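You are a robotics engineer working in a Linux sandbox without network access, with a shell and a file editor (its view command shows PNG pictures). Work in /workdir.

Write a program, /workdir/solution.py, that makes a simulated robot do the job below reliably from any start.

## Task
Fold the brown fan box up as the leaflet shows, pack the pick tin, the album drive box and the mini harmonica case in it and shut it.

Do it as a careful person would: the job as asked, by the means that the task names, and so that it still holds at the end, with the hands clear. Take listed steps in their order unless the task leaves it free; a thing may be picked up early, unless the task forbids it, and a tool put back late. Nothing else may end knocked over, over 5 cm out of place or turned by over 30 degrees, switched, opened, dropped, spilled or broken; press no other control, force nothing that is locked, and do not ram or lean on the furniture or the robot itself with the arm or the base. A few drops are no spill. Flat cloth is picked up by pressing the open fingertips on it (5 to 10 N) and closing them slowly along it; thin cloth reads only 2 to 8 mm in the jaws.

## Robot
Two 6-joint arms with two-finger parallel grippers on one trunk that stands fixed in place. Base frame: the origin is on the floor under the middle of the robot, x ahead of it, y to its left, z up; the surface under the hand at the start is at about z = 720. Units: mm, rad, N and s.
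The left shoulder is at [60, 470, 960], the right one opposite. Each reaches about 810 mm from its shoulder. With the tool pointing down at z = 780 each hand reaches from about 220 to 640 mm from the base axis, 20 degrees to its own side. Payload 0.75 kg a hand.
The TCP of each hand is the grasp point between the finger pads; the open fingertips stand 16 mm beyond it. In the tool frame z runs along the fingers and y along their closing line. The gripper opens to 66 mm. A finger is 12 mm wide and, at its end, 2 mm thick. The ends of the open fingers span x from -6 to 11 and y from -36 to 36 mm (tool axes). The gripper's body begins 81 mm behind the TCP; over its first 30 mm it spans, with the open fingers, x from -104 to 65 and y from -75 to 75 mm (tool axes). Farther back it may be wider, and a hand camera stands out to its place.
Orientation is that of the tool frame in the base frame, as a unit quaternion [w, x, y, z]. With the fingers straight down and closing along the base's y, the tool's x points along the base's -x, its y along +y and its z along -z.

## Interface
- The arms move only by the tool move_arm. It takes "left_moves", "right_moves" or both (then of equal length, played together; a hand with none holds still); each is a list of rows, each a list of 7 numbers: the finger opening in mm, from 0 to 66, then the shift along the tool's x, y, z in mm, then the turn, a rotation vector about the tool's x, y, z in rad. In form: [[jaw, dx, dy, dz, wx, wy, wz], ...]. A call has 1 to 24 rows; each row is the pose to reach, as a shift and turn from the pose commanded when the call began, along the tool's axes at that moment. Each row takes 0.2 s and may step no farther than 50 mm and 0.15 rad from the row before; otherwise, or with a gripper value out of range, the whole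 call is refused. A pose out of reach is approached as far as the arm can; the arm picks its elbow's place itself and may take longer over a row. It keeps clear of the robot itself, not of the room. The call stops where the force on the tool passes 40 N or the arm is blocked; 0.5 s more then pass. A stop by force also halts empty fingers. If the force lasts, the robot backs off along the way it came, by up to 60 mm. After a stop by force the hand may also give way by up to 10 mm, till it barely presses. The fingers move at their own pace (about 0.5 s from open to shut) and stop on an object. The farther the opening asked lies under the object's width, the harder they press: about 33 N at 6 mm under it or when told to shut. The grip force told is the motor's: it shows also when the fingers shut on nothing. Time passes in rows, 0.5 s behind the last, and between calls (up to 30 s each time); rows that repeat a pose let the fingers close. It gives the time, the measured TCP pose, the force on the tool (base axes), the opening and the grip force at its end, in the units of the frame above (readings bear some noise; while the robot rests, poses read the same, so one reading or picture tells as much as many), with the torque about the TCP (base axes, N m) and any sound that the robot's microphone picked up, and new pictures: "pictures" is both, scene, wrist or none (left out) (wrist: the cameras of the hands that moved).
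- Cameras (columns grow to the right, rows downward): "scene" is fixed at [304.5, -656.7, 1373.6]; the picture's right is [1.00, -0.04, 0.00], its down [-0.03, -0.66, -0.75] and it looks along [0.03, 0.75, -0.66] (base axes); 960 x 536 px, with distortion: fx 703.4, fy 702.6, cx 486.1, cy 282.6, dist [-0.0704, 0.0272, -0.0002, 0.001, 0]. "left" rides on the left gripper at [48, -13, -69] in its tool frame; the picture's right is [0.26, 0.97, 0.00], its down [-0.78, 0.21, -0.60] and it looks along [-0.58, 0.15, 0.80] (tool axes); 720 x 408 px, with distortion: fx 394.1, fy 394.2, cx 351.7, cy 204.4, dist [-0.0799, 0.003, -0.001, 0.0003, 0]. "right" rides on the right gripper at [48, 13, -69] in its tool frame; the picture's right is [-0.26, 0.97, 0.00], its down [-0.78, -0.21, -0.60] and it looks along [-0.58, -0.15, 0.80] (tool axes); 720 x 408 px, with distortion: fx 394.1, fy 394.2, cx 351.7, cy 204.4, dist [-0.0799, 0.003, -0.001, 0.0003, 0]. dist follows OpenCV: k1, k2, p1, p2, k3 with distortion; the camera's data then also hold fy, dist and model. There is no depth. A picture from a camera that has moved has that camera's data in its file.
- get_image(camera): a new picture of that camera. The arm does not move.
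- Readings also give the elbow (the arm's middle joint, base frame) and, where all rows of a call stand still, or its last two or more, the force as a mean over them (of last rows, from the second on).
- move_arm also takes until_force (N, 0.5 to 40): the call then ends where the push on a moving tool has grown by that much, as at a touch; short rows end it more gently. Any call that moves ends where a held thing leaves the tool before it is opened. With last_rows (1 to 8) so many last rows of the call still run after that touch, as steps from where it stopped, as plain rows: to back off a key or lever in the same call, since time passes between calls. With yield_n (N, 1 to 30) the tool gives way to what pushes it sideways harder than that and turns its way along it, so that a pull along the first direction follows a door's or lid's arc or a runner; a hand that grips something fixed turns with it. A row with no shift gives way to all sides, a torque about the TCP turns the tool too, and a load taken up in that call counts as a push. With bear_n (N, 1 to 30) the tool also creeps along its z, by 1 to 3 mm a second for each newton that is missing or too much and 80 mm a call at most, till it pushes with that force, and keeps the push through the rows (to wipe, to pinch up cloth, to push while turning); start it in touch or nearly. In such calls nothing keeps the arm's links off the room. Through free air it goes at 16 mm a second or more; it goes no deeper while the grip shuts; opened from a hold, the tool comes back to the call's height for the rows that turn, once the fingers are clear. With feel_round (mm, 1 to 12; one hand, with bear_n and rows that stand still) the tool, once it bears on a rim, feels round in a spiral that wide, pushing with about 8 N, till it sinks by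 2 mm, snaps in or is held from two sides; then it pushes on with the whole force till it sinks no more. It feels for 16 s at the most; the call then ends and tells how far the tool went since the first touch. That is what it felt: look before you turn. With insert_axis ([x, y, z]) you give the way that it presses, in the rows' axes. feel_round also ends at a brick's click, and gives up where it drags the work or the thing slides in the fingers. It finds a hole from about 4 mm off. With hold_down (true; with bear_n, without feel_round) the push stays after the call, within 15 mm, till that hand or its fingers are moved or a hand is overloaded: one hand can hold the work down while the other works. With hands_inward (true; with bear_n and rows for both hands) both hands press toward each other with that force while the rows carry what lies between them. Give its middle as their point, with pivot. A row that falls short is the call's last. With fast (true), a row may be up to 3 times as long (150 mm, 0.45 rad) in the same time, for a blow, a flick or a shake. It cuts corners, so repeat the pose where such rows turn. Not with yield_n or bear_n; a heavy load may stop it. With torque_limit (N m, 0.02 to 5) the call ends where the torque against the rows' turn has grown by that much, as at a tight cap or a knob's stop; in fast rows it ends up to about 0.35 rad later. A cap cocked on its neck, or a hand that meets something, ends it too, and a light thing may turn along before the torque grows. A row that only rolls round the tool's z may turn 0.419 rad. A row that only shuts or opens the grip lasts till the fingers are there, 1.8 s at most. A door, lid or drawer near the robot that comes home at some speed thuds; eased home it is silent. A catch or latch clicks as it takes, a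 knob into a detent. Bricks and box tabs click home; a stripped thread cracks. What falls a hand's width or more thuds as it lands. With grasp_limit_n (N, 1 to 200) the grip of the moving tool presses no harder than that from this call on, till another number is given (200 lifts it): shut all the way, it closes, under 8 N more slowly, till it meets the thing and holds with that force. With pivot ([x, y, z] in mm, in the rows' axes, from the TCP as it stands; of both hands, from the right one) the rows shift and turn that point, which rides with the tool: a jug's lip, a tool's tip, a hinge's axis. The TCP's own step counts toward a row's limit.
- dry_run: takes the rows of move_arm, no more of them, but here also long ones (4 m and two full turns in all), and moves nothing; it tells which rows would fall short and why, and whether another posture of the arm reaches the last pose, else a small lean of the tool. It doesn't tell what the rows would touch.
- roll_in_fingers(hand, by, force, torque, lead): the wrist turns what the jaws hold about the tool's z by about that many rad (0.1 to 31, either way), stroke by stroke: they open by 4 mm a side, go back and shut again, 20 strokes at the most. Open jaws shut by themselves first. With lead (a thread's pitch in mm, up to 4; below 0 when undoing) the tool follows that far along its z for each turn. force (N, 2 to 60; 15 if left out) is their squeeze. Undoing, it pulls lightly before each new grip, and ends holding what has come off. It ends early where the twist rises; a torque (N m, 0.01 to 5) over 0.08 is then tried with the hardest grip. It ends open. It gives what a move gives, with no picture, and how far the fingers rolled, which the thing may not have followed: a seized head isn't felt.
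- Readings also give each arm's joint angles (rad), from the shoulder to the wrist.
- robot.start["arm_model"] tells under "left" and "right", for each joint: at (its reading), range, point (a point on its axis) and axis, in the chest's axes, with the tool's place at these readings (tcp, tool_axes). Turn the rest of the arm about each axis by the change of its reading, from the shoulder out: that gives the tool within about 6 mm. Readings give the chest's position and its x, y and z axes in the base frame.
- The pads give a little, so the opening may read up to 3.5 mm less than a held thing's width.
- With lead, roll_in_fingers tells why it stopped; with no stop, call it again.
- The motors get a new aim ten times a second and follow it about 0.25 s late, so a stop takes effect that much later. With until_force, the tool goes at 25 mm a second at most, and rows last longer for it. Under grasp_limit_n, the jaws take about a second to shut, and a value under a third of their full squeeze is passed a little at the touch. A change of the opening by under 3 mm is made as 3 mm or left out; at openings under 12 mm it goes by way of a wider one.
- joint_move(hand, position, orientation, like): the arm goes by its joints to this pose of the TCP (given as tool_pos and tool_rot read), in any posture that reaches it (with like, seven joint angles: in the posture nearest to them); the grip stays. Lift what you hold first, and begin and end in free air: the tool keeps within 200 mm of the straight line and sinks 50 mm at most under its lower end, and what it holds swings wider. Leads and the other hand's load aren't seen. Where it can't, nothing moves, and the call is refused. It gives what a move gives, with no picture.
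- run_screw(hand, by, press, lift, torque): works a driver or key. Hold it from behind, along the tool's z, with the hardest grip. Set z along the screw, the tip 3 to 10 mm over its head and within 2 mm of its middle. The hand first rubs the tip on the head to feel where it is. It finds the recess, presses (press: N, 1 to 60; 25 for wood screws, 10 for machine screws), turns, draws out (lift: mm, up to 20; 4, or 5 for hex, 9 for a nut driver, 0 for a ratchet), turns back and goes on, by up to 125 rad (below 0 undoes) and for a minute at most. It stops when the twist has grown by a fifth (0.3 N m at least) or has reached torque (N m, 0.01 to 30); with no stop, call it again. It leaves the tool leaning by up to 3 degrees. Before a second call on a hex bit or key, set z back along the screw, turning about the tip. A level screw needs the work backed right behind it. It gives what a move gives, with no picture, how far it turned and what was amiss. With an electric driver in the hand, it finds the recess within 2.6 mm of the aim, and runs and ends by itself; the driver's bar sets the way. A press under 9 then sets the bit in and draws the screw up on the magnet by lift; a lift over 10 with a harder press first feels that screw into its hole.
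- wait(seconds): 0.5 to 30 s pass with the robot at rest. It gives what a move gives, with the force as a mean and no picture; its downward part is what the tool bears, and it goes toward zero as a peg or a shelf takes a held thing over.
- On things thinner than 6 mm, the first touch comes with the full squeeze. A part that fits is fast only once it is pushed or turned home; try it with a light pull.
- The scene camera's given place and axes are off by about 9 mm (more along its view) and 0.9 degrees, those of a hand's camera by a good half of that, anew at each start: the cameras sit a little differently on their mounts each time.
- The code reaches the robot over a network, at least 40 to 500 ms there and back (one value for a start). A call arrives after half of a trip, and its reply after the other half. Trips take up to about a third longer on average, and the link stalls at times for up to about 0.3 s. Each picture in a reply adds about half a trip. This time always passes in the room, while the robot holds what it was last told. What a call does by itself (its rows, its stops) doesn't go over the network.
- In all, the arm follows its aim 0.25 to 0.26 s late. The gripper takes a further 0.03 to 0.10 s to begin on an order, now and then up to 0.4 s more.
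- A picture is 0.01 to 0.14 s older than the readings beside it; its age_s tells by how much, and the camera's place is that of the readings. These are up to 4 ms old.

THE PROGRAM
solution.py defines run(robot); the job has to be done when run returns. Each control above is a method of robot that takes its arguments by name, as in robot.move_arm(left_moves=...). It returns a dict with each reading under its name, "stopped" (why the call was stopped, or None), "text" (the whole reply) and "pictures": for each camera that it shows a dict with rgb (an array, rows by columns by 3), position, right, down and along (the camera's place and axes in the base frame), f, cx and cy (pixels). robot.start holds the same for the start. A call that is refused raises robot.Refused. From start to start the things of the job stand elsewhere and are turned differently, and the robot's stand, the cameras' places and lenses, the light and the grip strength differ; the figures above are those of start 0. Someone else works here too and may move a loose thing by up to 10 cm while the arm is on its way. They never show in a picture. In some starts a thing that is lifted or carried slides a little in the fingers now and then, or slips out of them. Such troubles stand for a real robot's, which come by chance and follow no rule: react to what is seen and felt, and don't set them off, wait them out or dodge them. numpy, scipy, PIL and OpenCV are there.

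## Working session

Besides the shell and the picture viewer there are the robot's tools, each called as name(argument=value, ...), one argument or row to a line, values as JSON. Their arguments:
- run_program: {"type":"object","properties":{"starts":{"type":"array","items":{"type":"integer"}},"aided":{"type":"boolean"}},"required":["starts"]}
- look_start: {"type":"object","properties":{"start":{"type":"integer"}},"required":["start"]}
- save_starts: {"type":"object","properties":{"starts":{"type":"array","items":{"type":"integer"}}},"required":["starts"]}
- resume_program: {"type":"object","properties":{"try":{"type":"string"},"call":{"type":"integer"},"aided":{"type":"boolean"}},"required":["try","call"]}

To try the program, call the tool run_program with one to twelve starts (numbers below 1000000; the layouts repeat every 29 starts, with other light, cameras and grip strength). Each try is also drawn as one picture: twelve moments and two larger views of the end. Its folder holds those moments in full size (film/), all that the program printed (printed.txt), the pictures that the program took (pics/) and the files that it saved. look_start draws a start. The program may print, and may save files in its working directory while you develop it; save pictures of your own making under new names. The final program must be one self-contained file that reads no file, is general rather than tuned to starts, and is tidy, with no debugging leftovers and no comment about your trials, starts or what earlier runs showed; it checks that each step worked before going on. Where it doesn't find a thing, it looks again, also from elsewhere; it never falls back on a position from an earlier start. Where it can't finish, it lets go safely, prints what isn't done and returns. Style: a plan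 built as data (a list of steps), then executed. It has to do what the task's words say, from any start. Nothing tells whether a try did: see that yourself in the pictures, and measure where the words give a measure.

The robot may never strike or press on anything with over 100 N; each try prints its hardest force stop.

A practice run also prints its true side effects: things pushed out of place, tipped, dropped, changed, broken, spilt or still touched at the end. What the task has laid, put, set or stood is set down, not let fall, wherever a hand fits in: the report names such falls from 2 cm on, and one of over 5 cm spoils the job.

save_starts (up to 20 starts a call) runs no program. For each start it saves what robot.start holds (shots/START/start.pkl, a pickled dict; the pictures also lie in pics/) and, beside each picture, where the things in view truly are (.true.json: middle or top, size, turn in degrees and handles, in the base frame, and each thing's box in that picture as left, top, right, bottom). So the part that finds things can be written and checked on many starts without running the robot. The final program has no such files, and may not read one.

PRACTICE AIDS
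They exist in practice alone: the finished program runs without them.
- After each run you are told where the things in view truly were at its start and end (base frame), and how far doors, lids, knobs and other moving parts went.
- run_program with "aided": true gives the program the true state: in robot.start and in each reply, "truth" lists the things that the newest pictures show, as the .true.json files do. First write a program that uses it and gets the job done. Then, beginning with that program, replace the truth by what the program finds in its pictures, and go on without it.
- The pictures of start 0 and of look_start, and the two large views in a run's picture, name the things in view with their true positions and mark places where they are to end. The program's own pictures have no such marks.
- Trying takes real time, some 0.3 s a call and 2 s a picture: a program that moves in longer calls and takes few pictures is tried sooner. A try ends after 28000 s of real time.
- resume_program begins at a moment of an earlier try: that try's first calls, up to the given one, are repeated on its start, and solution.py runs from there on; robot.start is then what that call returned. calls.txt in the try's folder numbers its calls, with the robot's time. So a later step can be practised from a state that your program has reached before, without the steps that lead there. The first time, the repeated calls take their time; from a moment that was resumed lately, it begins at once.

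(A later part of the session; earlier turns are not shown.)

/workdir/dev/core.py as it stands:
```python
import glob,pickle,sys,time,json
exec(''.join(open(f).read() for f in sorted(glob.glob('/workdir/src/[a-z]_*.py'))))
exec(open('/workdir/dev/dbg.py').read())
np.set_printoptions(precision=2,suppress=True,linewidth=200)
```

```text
truly, at the start (base frame, mm): brown fan box middle [433.0, 235.0, 721.0], turned 136.0 degrees; pick tin middle [276.0, -204.0, 732.0], turned -94.0 degrees; brown fan box inside top [432.0, 234.0, 723.0], turned 136.0 degrees; album drive box middle [350.0, -204.0, 733.0], turned -90.0 degrees; mini harmonica case middle [420.0, -203.0, 734.0], turned -85.0 degrees; brown fan box left back ear middle [448.0, 92.0, 721.0], turned to 0.0 degrees (shut 90.0, open 0.0); brown fan box back wall middle [368.0, 168.0, 721.0], turned to -0.0 degrees (shut 90.0, open 0.0); brown fan box left lid wing middle [377.0, 33.0, 721.0], turned to 0.0 degrees (shut 90.0, open 0.0); brown fan box lid middle [307.0, 105.0, 721.0], turned to 0.0 degrees (shut 90.0, open 0.0); brown fan box left side middle [512.0, 158.0, 721.0], turned to 0.0 degrees (shut 90.0, open 0.0); brown fan box lid flap middle [249.0, 45.0, 721.0], turned to 0.0 degrees (shut 90.0, open 0.0); brown fan box right back ear middle [289.0, 245.0, 721.0], turned to 0.0 degrees (shut 90.0, open 0.0); brown fan box right lid wing middle [233.0, 172.0, 721.0], turned to 0.0 degrees (shut 90.0, open 0.0); brown fan box right side middle [353.0, 312.0, 721.0], turned to 0.0 degrees (shut 90.0, open 0.0); brown fan box front wall middle [498.0, 302.0, 721.0], turned to -0.0 degrees (shut 90.0, open 0.0); brown fan box left front ear middle [578.0, 226.0, 721.0], turned to -0.0 degrees (shut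 90.0, open 0.0)
truly, at the end (base frame, mm): brown fan box middle [387.0, -90.0, 734.0], turned -8.0 degrees; pick tin middle [276.0, -204.0, 732.0], turned -94.0 degrees; brown fan box inside top [387.0, -88.0, 735.0], turned -8.0 degrees; album drive box middle [350.0, -204.0, 733.0], turned -90.0 degrees; mini harmonica case middle [421.0, -207.0, 734.0], turned -87.0 degrees; folded tour t-shirt middle [431.0, -391.0, 772.0], turned -90.0 degrees; folded tour t-shirt middle [427.0, -389.0, 751.0], turned -89.0 degrees; brown fan box right back ear middle [455.0, -29.0, 745.0], turned to 86.5 degrees (shut 90.0, open 0.0); folded tour t-shirt middle [427.0, -395.0, 730.0], turned -91.0 degrees; brown fan box right side middle [473.0, -98.0, 757.0], turned to 91.0 degrees (shut 90.0, open 0.0); brown fan box inner wall middle [372.0, -198.0, 789.0], turned to 83.7 degrees (shut 90.0, open 0.0); brown fan box right front ear middle [435.0, -159.0, 769.0], turned to 86.8 degrees (shut 90.0, open 0.0); brown fan box left back ear middle [332.0, -3.0, 749.0], turned to 71.3 degrees (shut 90.0, open 0.0); brown fan box lid middle [412.0, 86.0, 743.0], turned to 5.1 degrees (shut 90.0, open 0.0); brown fan box right lid wing middle [511.0, 75.0, 744.0], turned to 1.3 degrees (shut 90.0, open 0.0); brown fan box left front ear middle [316.0, -141.0, 774.0], turned to 88.5 degrees (shut 90.0, open 0.0)
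truly, parts that move: brown fan box left back ear turns from 90 (shut) to 0 (open) degrees: 0 at the start, -78.9 to 160.2 on the way, 71.3 at the end; brown fan box back wall turns from 90 (shut) to 0 (open) degrees: -0 at the start, -0 to 58.2 on the way, 18.2 at the end; brown fan box left lid wing turns from 90 (shut) to 0 (open) degrees: 0 at the start, 0 to 0.7 on the way, 0.4 at the end; brown fan box lid turns from 90 (shut) to 0 (open) degrees: 0 at the start, -0.2 to 21.7 on the way, 5.1 at the end; brown fan box left side turns from 90 (shut) to 0 (open) degrees: 0 at the start, 0 to 161.1 on the way, 78.3 at the end; brown fan box lid flap turns from 90 (shut) to 0 (open) degrees: 0 at the start, 0 to 1.3 on the way, 1.2 at the end; brown fan box right back ear turns from 90 (shut) to 0 (open) degrees: 0 at the start, -78.4 to 156.4 on the way, 86.5 at the end; brown fan box right lid wing turns from 90 (shut) to 0 (open) degrees: 0 at the start, 0 to 1.4 on the way, 1.3 at the end
room -141.0 411.0 633.0
237 r [ -6 -50  16] e[-6  2 -6] F[0 1 0] w37 | inner=121 top=14 fe-=90 stopped in row 8 (right hand): the held thing left the tool; the commanded pose is now the measured
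238 r [ -5 -50  16] e[-5  2 -6] F[3 4 0] w35 | inner=126 top=8 stopped in row 1 (right hand): the held thing left the tool; the commanded pose is now the measured one
!! FAILED roll 251 the front stands at 33 degrees
274 r [-11 -77  19] e[-11 -12 -47] F[-3 -4 -3] w36 | front=49 inner=100 back=7 box[-5 -8] -1 tilt 7 stopped in row 6 (right hand): the force on the tool passed its limit 
!! FAILED roll 274 the arm was stopped: stopped in row 6 (right hand): the force on the tool passed its limit at 40 N (the readings are from after the stop); the commande
293 r [  4 -51  14] e[ 4  4 11] F[-2 -3  2] w34 | inner=129 front=86 stopped in row 6 (right hand): the held thing left the tool; the commanded pose is now the measured o
302 r [  7 -33 158] e[ -8 -14 -11] F[-6 -8  0] w28 | front=0 inner=150 top=14 be-=82 back=58 lid=22 s-=73 box[  7 -36] -35 tilt 82 stopped (right hand): the held thing le
!! FAILED roll 302 the right arm was stopped: stopped (right hand): the held thing left the tool; the commanded pose is now the measured one
304 r [  7 -33 156] e[ -19  385 -162] F[-1  0  0] w28 | front=1 s-=77 box[  5 -34] -35 tilt 80 stopped (right hand): the held thing left the tool; the commanded pose is n
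!! recover failed the right arm was stopped: stopped (right hand): the held thing left the tool; the commanded pose is now the measured one
!! FAILED roll 324 the box is not to be seen
!! gave up
s-=78 fe-=90 be-=71 s+=92 fe+=88 be+=87 inner=84 top=7 front=12 back=18 lid=4 flap=1 w+=1
```

```bash
cd /workdir/dev; cp -r ../src ../keep/src_091; for s in 81 82 80; do echo "#### $s"; sed -n '/== lip/,/== lock/p' ../runs/091_start$s/full.txt | cut -c1-170 | head -24; done; cat ro.py
```

```text
#### 81
== lip @ 203
207 r [  -2 -133   19] e[-2 -3 -8] F[ -4 -20  -2] w66 | inner=10 top=10 
208 r [  -1 -130   25] e[-1 -3 -6] F[ -4 -20   0] w66 | inner=14 top=13 
209 r [  -1 -126   32] e[-1 -1 -2] F[ -6 -22   5] w66 | inner=22 top=14 
210 r [  -2 -107   49] e[-2 16 12] F[ -1 -11   7] w66 | inner=60 top=9 
211 r [   0 -146   37] e[ 0 -1  0] F[ 7  9 -4] w66 | inner=28 top=-0 
== front @ 211
212 r [   2 -112   46] e[ 2 -1  1] F[ 0 -2 -5] w66 | inner=40 top=5 front=7 
213 r [ -7 -70  54] e[-7  7 -2] F[ 0 -5 -3] w66 | inner=28 top=3 front=50 fe+=88 s+=90 
214 r [  0 -41  59] e[0 3 3] F[ -4 -12   3] w66 | top=1 front=86 fe+=89 
215 r [   0 -120  116] e[0 1 1] F[ 5  5 -3] w66 | fe+=86 front=43 
   see r41/0/1   off[1.8 0.7] 0.1 front=48±2(43) inner=16±5(28)
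== roll @ 217
222 l [ -3 -78   5] e[ 1 -1  1] F[ 4 -4 -5] w0 | front=38 box[ -6 -90] -1 
   see l257/0/2   off[3.7 2.8] 0.5 inner=16±5(28) front=47±2(38)
   see r45/2/1   off[2.2 1.1] 0.3 front=46±2(38) inner=14±4(28)
232 r [ -4 -91  55] e[-4  4  0] F[-5 -5  3] w45 | inner=30 front=80 fe+=89 s+=89 
233 r [ -3 -76  36] e[-3 -3 -3] F[-6 -3 10] w46 | top=18 front=84 inner=116 
234 r [ -5 -52  16] e[-5  0 -6] F[-4 -7  5] w35 | inner=124 front=86 top=14 
235 r [ -2 -55   0] e[-2  0 -3] F[-1 -7 22] w35 | top=12 
236 r [ -3 -55   1] e[-3 -1 -6] F[ -1  -4 -11] w35 | front=85 inner=122 
237 r [ -2 -56   1] e[-2  6 -6] F[2 3 1] w32 | inner=128 top=4 stopped in row 2 (left hand): the force on the tool passed its limit at 40 N (the readings are from after t
!! FAILED roll 237 the arm was stopped: stopped in row 2 (left hand): the force on the tool passed its limit at 40 N (the readings are from after the stop) (hand on the o
!! recover failed the right arm would not go: it found no way there; nothing moved
#### 82
== lip @ 206
210 r [  -2 -131   22] e[-2 -2 -5] F[ -3 -18  -1] w66 | inner=11 top=11 
211 r [  -2 -129   26] e[-2 -2 -5] F[ -3 -19  -1] w66 | inner=14 top=13 
212 r [  -2 -125   33] e[-2  0 -1] F[ -5 -21   5] w66 | inner=24 
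213 r [  -3 -104   50] e[-3 18 13] F[-1 -7  6] w66 | inner=62 top=10 
214 r [  -1 -145   37] e[-1  0  0] F[ 5  7 -4] w66 | inner=28 top=-0 
== front @ 214
215 r [   2 -111   46] e[ 2 -1  1] F[ 0 -1 -5] w66 | inner=42 top=6 front=6 
216 r [ -6 -70  57] e[-6  7  0] F[ 2 -3 -6] w66 | inner=29 top=3 front=52 fe+=88 
217 r [  0 -41  59] e[0 3 3] F[-4 -9  3] w66 | top=1 front=86 
218 r [   0 -121  116] e[0 0 0] F[ 5  5 -4] w66 | front=43 
   see r57/1/0   off[4.5 0.6] -0.7 fe-=95±2(92) front=50±2(43) inner=16±5(28)
== roll @ 220
225 l [  2 -27   2] e[ 1  0 -1] F[ 1 -1 -5] w0 | front=39 box[ -6 -45] 1 
   see l245/0/2   off[5.3 1.3] -0.4 inner=16±5(28) fe-=95±2(91) front=47±2(39)
   see r63/4/2   off[ 4.  -1.7] -0.8 fe-=95±2(91) front=44±2(39) inner=17±4(28)
235 r [ -3 -90  56] e[-3  4  0] F[-3 -7  3] w45 | top=3 inner=32 front=79 
236 r [ -2 -75  37] e[-2 -2 -1] F[-4 -2 10] w46 | top=20 front=85 inner=116 
237 r [ -6 -50  16] e[-6  2 -6] F[0 1 0] w37 | inner=121 top=14 fe-=90 stopped in row 8 (right hand): the held thing left the tool; the commanded pose is now the measured
238 r [ -5 -50  16] e[-5  2 -6] F[3 4 0] w35 | inner=126 top=8 stopped in row 1 (right hand): the held thing left the tool; the commanded pose is now the measured one
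240 r [ -4 -57   1] e[-4 -2 -2] F[-4 -8 24] w34 | front=78 inner=72 
241 r [ -2 -54   5] e[-2  1 -2] F[ 3  1 -8] w35 | front=81 
242 r [ -1 -60   5] e[-1  3 -3] F[ 7 10 -4] w33 | front=76 top=6 inner=79 
243 r [ -2 -65   4] e[-2  0 -3] F[ 3  6 -3] w33 | front=69 top=9 inner=82 box[-4  2] 1 tilt 1 
#### 80
== lip @ 219
223 r [  -3 -133   20] e[-3 -2 -7] F[ -2 -17  -3] w66 | inner=10 top=10 
224 r [  -2 -131   25] e[-2 -3 -6] F[ -4 -20  -1] w66 | inner=13 top=12 
225 r [  -1 -127   31] e[-1 -1 -3] F[ -4 -21   4] w66 | inner=19 top=14 
226 r [  -2 -123   37] e[-2  1 -1] F[ -7 -24  12] w66 | inner=33 top=11 
227 r [   0 -144   36] e[0 2 0] F[ 5  9 -4] w66 | inner=12 top=-0 
== front @ 227
228 r [   4 -112   46] e[ 4 -2  0] F[-1 -4 -4] w66 | inner=27 top=10 front=11 
229 r [-13 -69  52] e[-13   7  -4] F[-1 -6 -4] w66 | inner=14 top=3 front=54 
230 r [ -1 -42  57] e[-1  2  1] F[ -4 -12   1] w66 | top=1 front=88 fe+=90 
231 r [   0 -121  115] e[0 0 0] F[ 5  7 -4] w66 | front=44 
   see r44/0/0   off[-3.7  1.3] 0.7
== roll @ 233
238 l [  0 -93   3] e[-2  1  0] F[ 1 -2 -5] w0 | fe+=88 front=39 box[   5 -101] -1 
   see l221/0/1   off[-3.7  3. ] 0.5
   see r61/1/2   off[-3.5  0.4] 1.0
248 r [ -2 -92  56] e[-2  2  1] F[-4 -6  2] w45 | front=84 fe+=90 
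249 r [ -2 -76  38] e[-2 -2 -1] F[-5 -3 10] w46 | top=86 front=82 inner=30 
250 r [ -1 -51  18] e[-1  1 -4] F[1 2 2] w35 | inner=39 top=99 front=90 stopped in row 8 (right hand): the held thing left the tool; the commanded pose is now the measure
252 r [ -5 -51   1] e[-5  3 -2] F[ 1  1 21] w34 | inner=49 fe-=91 
253 r [ -6 -52   3] e[-6  3 -5] F[-2 -2 -9] w35 | front=88 top=97 
254 r [ -5 -58   5] e[-5  4 -3] F[  7  12 -10] w22 | inner=78 top=86 box[4 0] -0 tilt 1 
255 r [ -5 -64   5] e[-5  1 -2] F[ 2  6 -8] w9 | front=90 inner=109 top=71 
257 r [ -5 -76   2] e[-5 -6 -3] F[ 5 20 -8] w23 | inner=100 top=81 heard: click, click 
from core import *
import os
for f in sorted(sum([glob.glob(f'/workdir/runs/{a}*/log.pkl') for a in sys.argv[1:]],[])):
    d=os.path.dirname(f)
    try: S={k:pickle.loads(v)['n'] for k,v in pickle.load(open(d+'/states.pkl','rb')).items()}
    except Exception: continue
    if 'roll' not in S: continue
    L=pickle.load(open(f,'rb')); s=d.split('/')[-1]+' '; last=None
    for l in L:
        if not S.get('front',S['roll'])<l['n']<=S.get('lock',S['roll']+16) or 'right' not in l['hs'] or len(l['hs'])<2: continue
        a=angles(l['r']); K=Estimate(); K.x,K.camera_at_tip=l['known']
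        if not all(k in a for k in('front','top','inner')): continue
        T=inverse(K.box())@K.tip('right',read_joints(l['r'],'right')); p=T[:3,3]+T[:3,1]*np.sign(T[1,1])*l['r']['right_width']/2
        cur=f"{a['front']:.0f}/{a['top']:.0f}/{a['inner']:.0f}"+(f"@{p[1]:.0f},{p[2]:.0f}" if l['n']>S['roll'] and p[2]>12 and a['inner']<80 else '')
        if a['inner']>3 and cur!=last: s+=cur+' '
        last=cur
    print(s[:260])
```

```bash
cd /workdir/dev && python sh2.py '091*'; sed -n '/== shut/,$p' ../runs/091_start84/full.txt | cut -c1-150 | head -34
```

```text
091_start100 off -3 mv -3 pre tot 153 flap 47 edge [-83.  92.] L [-0. 82.] R [-85.  81.] -> R [-60.  54.] edge [-59.  71.] flap 97 mv -0
091_start72 off 0 mv -5 pre tot 154 flap 48 edge [-83.  91.] L [-1. 82.] R [-86.  80.] -> R [-61.  56.] edge [-60.  72.] flap 96 mv -1
091_start73 off -1 mv 0 pre tot 156 flap 52 edge [-84.  84.] L [-1. 82.] R [-88.  80.] -> R [-57.  57.] edge [-53.  66.] flap 106 mv -2
091_start75 off 2 mv 0 pre tot 155 flap 51 edge [-83.  86.] L [-1. 83.] R [-87.  80.] -> R [-58.  57.] edge [-55.  66.] flap 104 mv -1
091_start77 off 1 mv -2 pre tot 154 flap 48 edge [-84.  90.] L [-1. 82.] R [-87.  79.] -> R [-59.  55.] edge [-59.  71.] flap 97 mv -1
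091_start78 off 1 mv 0 pre tot 156 flap 45 edge [-85.  88.] L [-1. 82.] R [-86.  80.] -> R [-59.  55.] edge [-56.  66.] flap 102 mv -2
091_start79 off -3 mv -3 pre tot 154 flap 48 edge [-84.  90.] L [-1. 82.] R [-88.  79.] -> R [-59.  57.] edge [-58.  72.] flap 98 mv -2
091_start80 off -1 mv -3 pre tot 154 flap 50 edge [-83.  89.] L [-2. 83.] R [-87.  80.] -> R [-58.  56.] edge [-57.  70.] flap 101 mv -2
091_start84 off 5 mv -6 pre tot 151 flap 48 edge [-81.  98.] L [-1. 83.] R [-88.  80.] -> R [-61.  57.] edge [-65.  84.] flap 85 mv -2
== shut @ 417
421 l [ -4  67 151] e[-4 -1 -2] F[-3  5  2] w0 | lid=13 
422 l [ -3  19 105] e[-3 -2  1] F[-3  4  5] w0 | lid=36 back=90 pic->[42  6 11] y91 alb->[ 1 10 12] y94 min->[-45   6  13] y92 
423 l [-3 -1 83] e[-3  1 -4] F[-4  7  2] w0 | lid=61 
425 r [ -1 -61  57] e[-1 -6 -5] F[ -1 -10  -1] w0 | lid=58 flap=85 pic->[43  7 11] y91 alb->[ 1 10 12] y95 min->[-45   6  13] y92 
426 l [ 2 -9 86] e[ 2 -2  8] F[-6 11 14] w0 | flap=104 pic->[43  7 11] y90 alb->[ 1 10 12] y93 min->[-45   6  13] y91 box[  3 -10] -0 
427 l [  3 -13  85] e[ 3 -4 14] F[-6 12 19] w0 | flap=111 pic->[43  6 11] y89 alb->[ 1 10 12] y93 min->[-46   7  13] y90 box[  4 -14] -1 
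!! FAILED shut 427 the lid will not go down
428 r [ -2 -64  49] e[-1 -6 -6] F[ 0 -2 -3] w0 | lid=64 flap=102 back=88 box[  4 -14] -1 
429 r [  -1 -112  120] e[0 0 0] F[ 5  2 -4] w0 | lid=74 flap=29 be+=90 box[  4 -14] -1 
431 l [  2 -13  72] e[ 1 -1  0] F[-4  4  2] w0 | lid=72 box[  4 -13] -0 
432 l [  3  33 118] e[ 2  1 -2] F[ 4 -4 -5] w0 | lid=48 back=67 be+=88 box[  4 -14] -1 
433 l [ -1 452 322] e[-1  0  2] F[5 0 1] w0 | lid=40 box[  4 -14] -0 
434 r [ 19  23 228] e[0 0 0] F[-5 -6 -1] w0 | be+=87 back=50 box[  4 -14] -1 
   see r138/2/5   off[ 0.4 -4.4] -0.5 flap=34±4(30) top=83±1(87) be+=82±4(87)
438 r [ -1 -67  24] e[-1 -2 -3] F[1 2 4] w9 | inner=93 
439 r [ -1 -66  25] e[-1 -1 -2] F[-4 -6  0] w9 |  pic->[43  7 13] y91 alb->[ 1  9 13] y95 min->[-45   6  14] y92 
   see r281/6/6   off[ 1.3 -3.8] -0.8 flap=35±4(30) top=83±1(87) be+=82±4(87)
447 l [-7 54 62] e[-7 -4 -1] F[-2  5  4] w0 | back=82 lid=50 be+=89 pic->[43  6 11] y92 alb->[ 1  9 12] y95 min->[-45   7  13] y93 
448 l [-1 -2 84] e[-1  1 -3] F[-4  7  2] w0 | lid=60 flap=30 back=90 
450 r [  2 -64  55] e[ 2 -9 -7] F[ -3 -14   0] w0 | flap=64 back=88 pic->[43  6 11] y92 alb->[ 1  8 12] y96 min->[-46   6  13] y94 box[ 5 -2] 2 
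451 l [ 6 -5 88] e[ 6  2 11] F[-9 20 22] w0 | lid=56 flap=75 back=91 pic->[43  5 11] y91 alb->[ 1  9 12] y95 min->[-46   7  13] y92 
452 l [ 9 -9 89] e[ 9  0 18] F[-10  21  25] w0 | flap=80 pic->[42  6 11] y90 alb->[ 1  9 12] y94 min->[-46   6  13] y92 box[ 10 -11] -0 
!! FAILED shut 452 the lid will not go down
453 r [  5 -69  49] e[ 0 -3 -4] F[ 1 -1  4] w0 | flap=79 box[ 11 -11] -0 
454 r [   5 -120  123] e[1 0 3] F[ 5  4 -4] w0 | lid=75 flap=29 back=87 alb->[ 1  9 12] y94 box[  7 -12] -0 
457 l [  2  34 120] e[0 0 0] F[ 4 -5 -4] w0 | lid=50 back=66 min->[-46   7  13] y92 box[  7 -13] 0 
458 l [  5 446 322] e[-1 -1  2] F[ 5 -2  1] w0 | lid=42 box[  8 -13] -0 
459 r [ 18  23 227] e[-1 -1 -1] F[-5 -7  0] w0 | be+=87 back=50 box[  7 -13] 0 
   see r170/5/5   off[ 1.2 -4.5] -0.7 lid=38±2(42) top=83±1(87) be+=82±4(87) back=54±2(50)
464 r [ -1 -66  26] e[-1 -1 -1] F[-5 -5  2] w9 |  pic->[43  6 12] y91 alb->[ 2 10 13] y95 min->[-45   7  14] y93 
465 r [  1 -65  27] e[1 0 0] F[-5 -5  2] w30 | top=86 back=49 
   see r290/7/10   off[ 1.2 -3.1] -1.0 top=83±1(86) be+=82±4(87)
470 r [ -1 -73  37] e[-1  0 -1] F[-2 -3  2] w6 |  pic->[43  5 11] y92 alb->[ 2 10 12] y96 min->[-45   7  13] y93 
```

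```bash
cd /workdir; wc -l src/*.py; cat src/a_geom.py src/b_box.py src/z_plan.py
```

```text
  151 src/a_geom.py
  102 src/b_box.py
  403 src/c_vis.py
  160 src/d_move.py
  824 src/e_job.py
   50 src/z_plan.py
 1690 total
import contextlib
import functools
import re
from collections import namedtuple

import cv2
import numpy as np
from scipy.spatial.transform import Rotation

HANDS = ("left", "right")
SIDE = {"left": -1, "right": 1}
TABLE = 720.0
EX, EY, EZ = np.eye(3)


class Failed(Exception):
    """A step could not be done."""


# ---------------------------------------------------------------- geometry

def vec(*v):
    return np.array(v, float)


def unit(v):
    return np.asarray(v, float) / np.linalg.norm(v)


def sind(a):
    return np.sin(np.radians(a))


def cosd(a):
    return np.cos(np.radians(a))


def wrapped(angle):
    return (angle + np.pi) % (2 * np.pi) - np.pi


def turn(rotvec):
    return cv2.Rodrigues(np.asarray(rotvec, float))[0]


def turn_of(R):
    return Rotation.from_matrix(R).as_rotvec()


def rot_y(a):
    c, s = np.cos(a), np.sin(a)
    return np.array([[c, 0, s], [0, 1, 0], [-s, 0, c]])


def rot_z(a):
    c, s = np.cos(a), np.sin(a)
    return np.array([[c, -s, 0], [s, c, 0], [0, 0, 1]])


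def pose(R=np.eye(3), p=(0, 0, 0)):
    T = np.eye(4)
    T[:3, :3], T[:3, 3] = R, p
    return T


def inverse(T):
    return pose(T[:3, :3].T, -T[:3, :3].T @ T[:3, 3])


def apply(T, points):
    return np.asarray(points, float) @ T[:3, :3].T + T[:3, 3]


def yaw_of(T):
    return np.arctan2(T[1, 0], T[0, 0])


def nudge(x):
    """The pose for a small turn x[:3] and shift x[3:]."""
    return pose(turn(x[:3]), x[3:6])


def about(point, axis, degrees):
    R = turn(unit(axis) * np.radians(degrees))
    return pose(R, point - R @ point)


def aim(z, y):
    """Tool axes with the fingers along z, closing as nearly along y as can be."""
    z = unit(z)
    y = unit(np.asarray(y, float) - z * (z @ y))
    return np.c_[np.cross(y, z), y, z]


def between(A, B, u):
    R = A[:3, :3] @ turn(turn_of(A[:3, :3].T @ B[:3, :3]) * u)
    return pose(R, A[:3, 3] + (B[:3, 3] - A[:3, 3]) * u)


# -------------------------------------------------------------- kinematics

UPPER_ARM = vec(59.55, 0, 300)
FOREARM = 300.0
HAND = 199.7
REACH = 597.0
Q_LOW = vec(-3.0, -1.78, 0.06, -3.0, -1.8, -3.0)
Q_HIGH = vec(3.0, 1.2, 3.08, 3.0, 2.16, 3.0)
TIP = vec(5.5, 0, 16)


def shoulder(hand):
    return vec(60, -470 * SIDE[hand], 960)


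def chain(hand, q):
    """The TCP's pose, and each joint's axis and a point on it."""
    s, S = SIDE[hand], shoulder(hand)
    R1 = rot_z(s * q[0])
    R2 = R1 @ rot_y(q[1])
    R3 = R2 @ rot_y(q[2])
    R4 = R3 @ rot_z(s * q[3])
    R = R4 @ rot_y(q[4]) @ rot_z(s * q[5])
    E = S + R2 @ UPPER_ARM
    W = E + R3[:, 2] * FOREARM
    axes = np.array([s * EZ, R1[:, 1], R1[:, 1], s * R3[:, 2], R4[:, 1], s * R[:, 2]])
    return pose(R, W + R[:, 2] * HAND), axes, np.array([S, S, E, W, W, W])


def joints_for(hand, T, reach=REACH):
    """Elbow-up joint angles for a TCP pose; None where it is out of reach."""
    s = SIDE[hand]
    d = T[:3, 3] - T[:3, 2] * HAND - shoulder(hand)
    far, upper = np.linalg.norm(d), np.linalg.norm(UPPER_ARM)
    if not 170 < far < reach:
        return None
    heading, slope = np.arctan2(d[1], d[0]), np.arccos(d[2] / far)
    a = np.arccos((upper ** 2 + far ** 2 - FOREARM ** 2) / (2 * upper * far))
    b = np.arccos((FOREARM ** 2 + far ** 2 - upper ** 2) / (2 * FOREARM * far))
    q2 = slope - a - np.arctan2(UPPER_ARM[0], UPPER_ARM[2])
    M = (rot_z(heading) @ rot_y(slope + b)).T @ T[:3, :3]
    q = vec(s * heading, q2, slope + b - q2, s * np.arctan2(M[1, 2], M[0, 2]),
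            np.arccos(np.clip(M[2, 2], -1, 1)), s * np.arctan2(M[2, 1], -M[2, 0]))
    if abs(q[3]) > 2.2 or abs(q[5]) > 2.9 and q[4] < 0.25:
        q[3:] = wrapped(q[3] + np.pi), -q[4], wrapped(q[5] + np.pi)
    return q if np.all(q > Q_LOW) and np.all(q < Q_HIGH) else None


def read_joints(reply, hand):
    return np.array(reply[hand + "_joint angles"], float)[[0, 1, 3, 4, 5, 6]]


# ----------------------------------------------------------------- the box
# Box frame: origin on the table under the middle of the floor, x to the box's right,
# y toward the lid, z up. Panels are given as they lie in the flat blank.

CARD = 2.2
FLUTES = {"side": 9.65, "front ear": 7.6, "back ear": 7.6}      # mm from dash to dash on the cut edge
BLANK_MIDDLE = vec(0, 56, 0)


def mirrored(half):
    return half + [(-x, y) for x, y in half[::-1]]


def panel_table():
    """name: (parent, point on the crease, the crease's axis, outline)."""
    table = {
        "floor": (None, None, None, mirrored([(86.5, -69), (86.5, 69)])),
        "front": ("floor", (0, -69), -EX, mirrored([(87.2, -117), (87.2, -69)])),
        "top": ("front", (0, -117), -EX, mirrored([(83.4, -124), (83.4, -117)])),
        "inner": ("top", (0, -124), -EX, mirrored(
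            [(29.5, -168.5), (31, -171.3), (63, -171.3), (64.3, -168.5), (81.2, -168.5), (83.4, -124)])),
        "back": ("floor", (0, 69), EX, mirrored([(86, 69), (86, 117)])),
        "lid": ("back", (0, 117), EX, mirrored([(82, 117), (82, 122.3), (83, 239.1), (83, 245.4)])),
        "flap": ("lid", (0, 245.4), EX, mirrored([(77.4, 245.4), (66, 285)])),
    }
    pairs = {
        "side": ("floor", (86.5, 0), -EY, [(86.5, -65.7), (134.5, -65.7), (134.5, 65.7), (86.5, 65.7)]),
        "front ear": ("side", (0, -65.7), -EX,
                      [(89.4, -124.3), (123.1, -124.3), (133, -104.3), (133, -65.7), (89.4, -65.7)]),
        "back ear": ("side", (0, 65.7), EX, [(89.4, 65.7), (133, 65.7), (133, 100.5), (123, 120), (89.4, 120)]),
        "wing": ("lid", (82, 0), -EY, [(82, 122.3), (90, 124.3), (98, 129.7), (106, 138.6), (114, 150.6),
                                       (122.5, 166.3), (122.5, 223.1), (83, 239.1)]),
    }
    for s, mark in ((1, "+"), (-1, "-")):
        for name, (parent, (x, y), axis, outline) in pairs.items():
            table[name + mark] = (parent + mark if parent in pairs else parent, (s * x, y),
                                  axis * (1, s, 1), [(s * x, y) for x, y in outline[::s]])
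    return table


PANELS = panel_table()
CREASES = [name for name in PANELS if name != "floor"]


def panel_poses(angles):
    """Where each panel is in the box frame, for the creases' angles in degrees."""
    poses = {"floor": np.eye(4)}
    for name, angle in zip(CREASES, angles):
        parent, point, axis, _ = PANELS[name]
        poses[name] = poses[parent] @ about(vec(*point, CARD / 2), axis, angle)
    return np.array(list(poses.values()))


def placed(poses, panels, points):
    """Points of the flat blank, each moved with its panel."""
    return np.einsum("nij,nj->ni", poses[panels, :3, :3], points) + poses[panels, :3, 3]


def edge_samples(step=3.0):
    """Points along the panels' outlines: panel, place and outward normal."""
    out = []
    for index, (*_, outline) in enumerate(PANELS.values()):
        corners = np.array(outline, float)
        for a, b in zip(corners, np.roll(corners, -1, 0)):
            length = np.linalg.norm(b - a)
            d, count = (b - a) / length, int((length - 3) / step)
            out += [(index, *(a + d * u), 0, d[1], -d[0], 0) for u in 1.5 + (length - 3) * (np.arange(count) + 0.5) / max(count, 1)]
    out = np.array(out)
    return out[:, 0].astype(int), out[:, 1:4], out[:, 4:]


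def face_samples(step=19.0):
    """Points spread over the panels: panel and place."""
    grid = [(x, y) for x in np.arange(-6.5, 7) * step for y in np.arange(-162, 285, step)]
    out = np.array([(index, x, y, CARD) for index, (*_, outline) in enumerate(PANELS.values()) for x, y in grid
                    if cv2.pointPolygonTest(np.array(outline, np.float32), (x, y), False) > 0])
    return out[:, 0].astype(int), out[:, 1:]


def fluted_edge(crease):
    """Points along a panel's outermost edge, where the flutes show as dark dashes; in three lines side by side."""
    corners = np.array(PANELS[crease][3])
    (x, first), (_, last) = corners[np.abs(corners[:, 0]) == np.abs(corners[:, 0]).max()]
    return np.array([[(x, y, z) for y in np.arange(min(first, last), max(first, last))] for z in (0.4, 1.6, 2.8)])


def inland(points):
    """How far inside the flat blank's outline these points lie; below zero outside it."""
    mask = np.zeros((800, 800), np.uint8)
    for *_, outline in PANELS.values():
        cv2.fillPoly(mask, [np.round(outline).astype(np.int32) + 400], 1)
    for x in (-64, 30):
        mask[334:340, x + 400:x + 435] = 0
    columns, rows = np.moveaxis(np.clip(np.round(points[..., :2]).astype(int) + 400, 0, 799), -1, 0)
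    return (cv2.distanceTransform(mask, cv2.DIST_L2, 5) - cv2.distanceTransform(1 - mask, cv2.DIST_L2, 5))[rows, columns]


EDGE_PANEL, EDGE_POINT, EDGE_NORMAL = edge_samples()
FACE_PANEL, FACE_POINT = face_samples()
SLABS = [np.array([(x, y, z) for x, y in outline for z in (0, CARD)]) for *_, outline in PANELS.values()]




PLAN = [
    ("find the flat box", Job.survey),
    ("slide it into the open", Job.free_blank),
    ("turn it square to the robot", Job.turn_blank),
    ("fold up the left side", Job.fold_side, "-"),
    ("fold up the right side", Job.fold_side, "+"),
    ("turn in the left back ear", Job.fold_ear, "back", "-"),
    ("turn in the right back ear", Job.fold_ear, "back", "+"),
    ("turn in the left front ear", Job.fold_ear, "front", "-"),
    ("turn in the right front ear", Job.fold_ear, "front", "+"),
    ("bend the inner wall up off the table", Job.lip_front),
    ("raise the front wall", Job.raise_front),
    ("roll it over the ears", Job.roll_front),
    ("lock its tabs", Job.lock_front),
    ("fold the right wing", Job.crease_wing, "+"),
    ("fold the left wing", Job.crease_wing, "-"),
    ("fold the flap", Job.crease_flap),
    ("raise the back wall", Job.raise_back),
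    *((f"pack the {name}", Job.pack, name) for name in ITEMS),
    ("shut the lid", Job.shut),
    ("press it home", Job.press_lid),
    ("bring the hands clear", Job.withdraw),
]
ATTEMPTS = 6


def attempt(job, what, step, *arguments):
    """Do a step, and again where it fails. Tells whether it is done."""
    for _ in range(ATTEMPTS):
        try:
            step(job, *arguments)
            return True
        except Failed as reason:
            print(f"Could not {what}: {reason}.")
        with contextlib.suppress(Failed):
            job.recover()
    return False


def run(robot):
    job = Job(robot)
    for index, step in enumerate(PLAN):
        if not attempt(job, *step):
            with contextlib.suppress(Failed):
                job.withdraw()
            print("Not done: " + "; ".join(what for what, *_ in PLAN[index:]) + ".")
            return
    print("The box is folded, packed and shut.")
```

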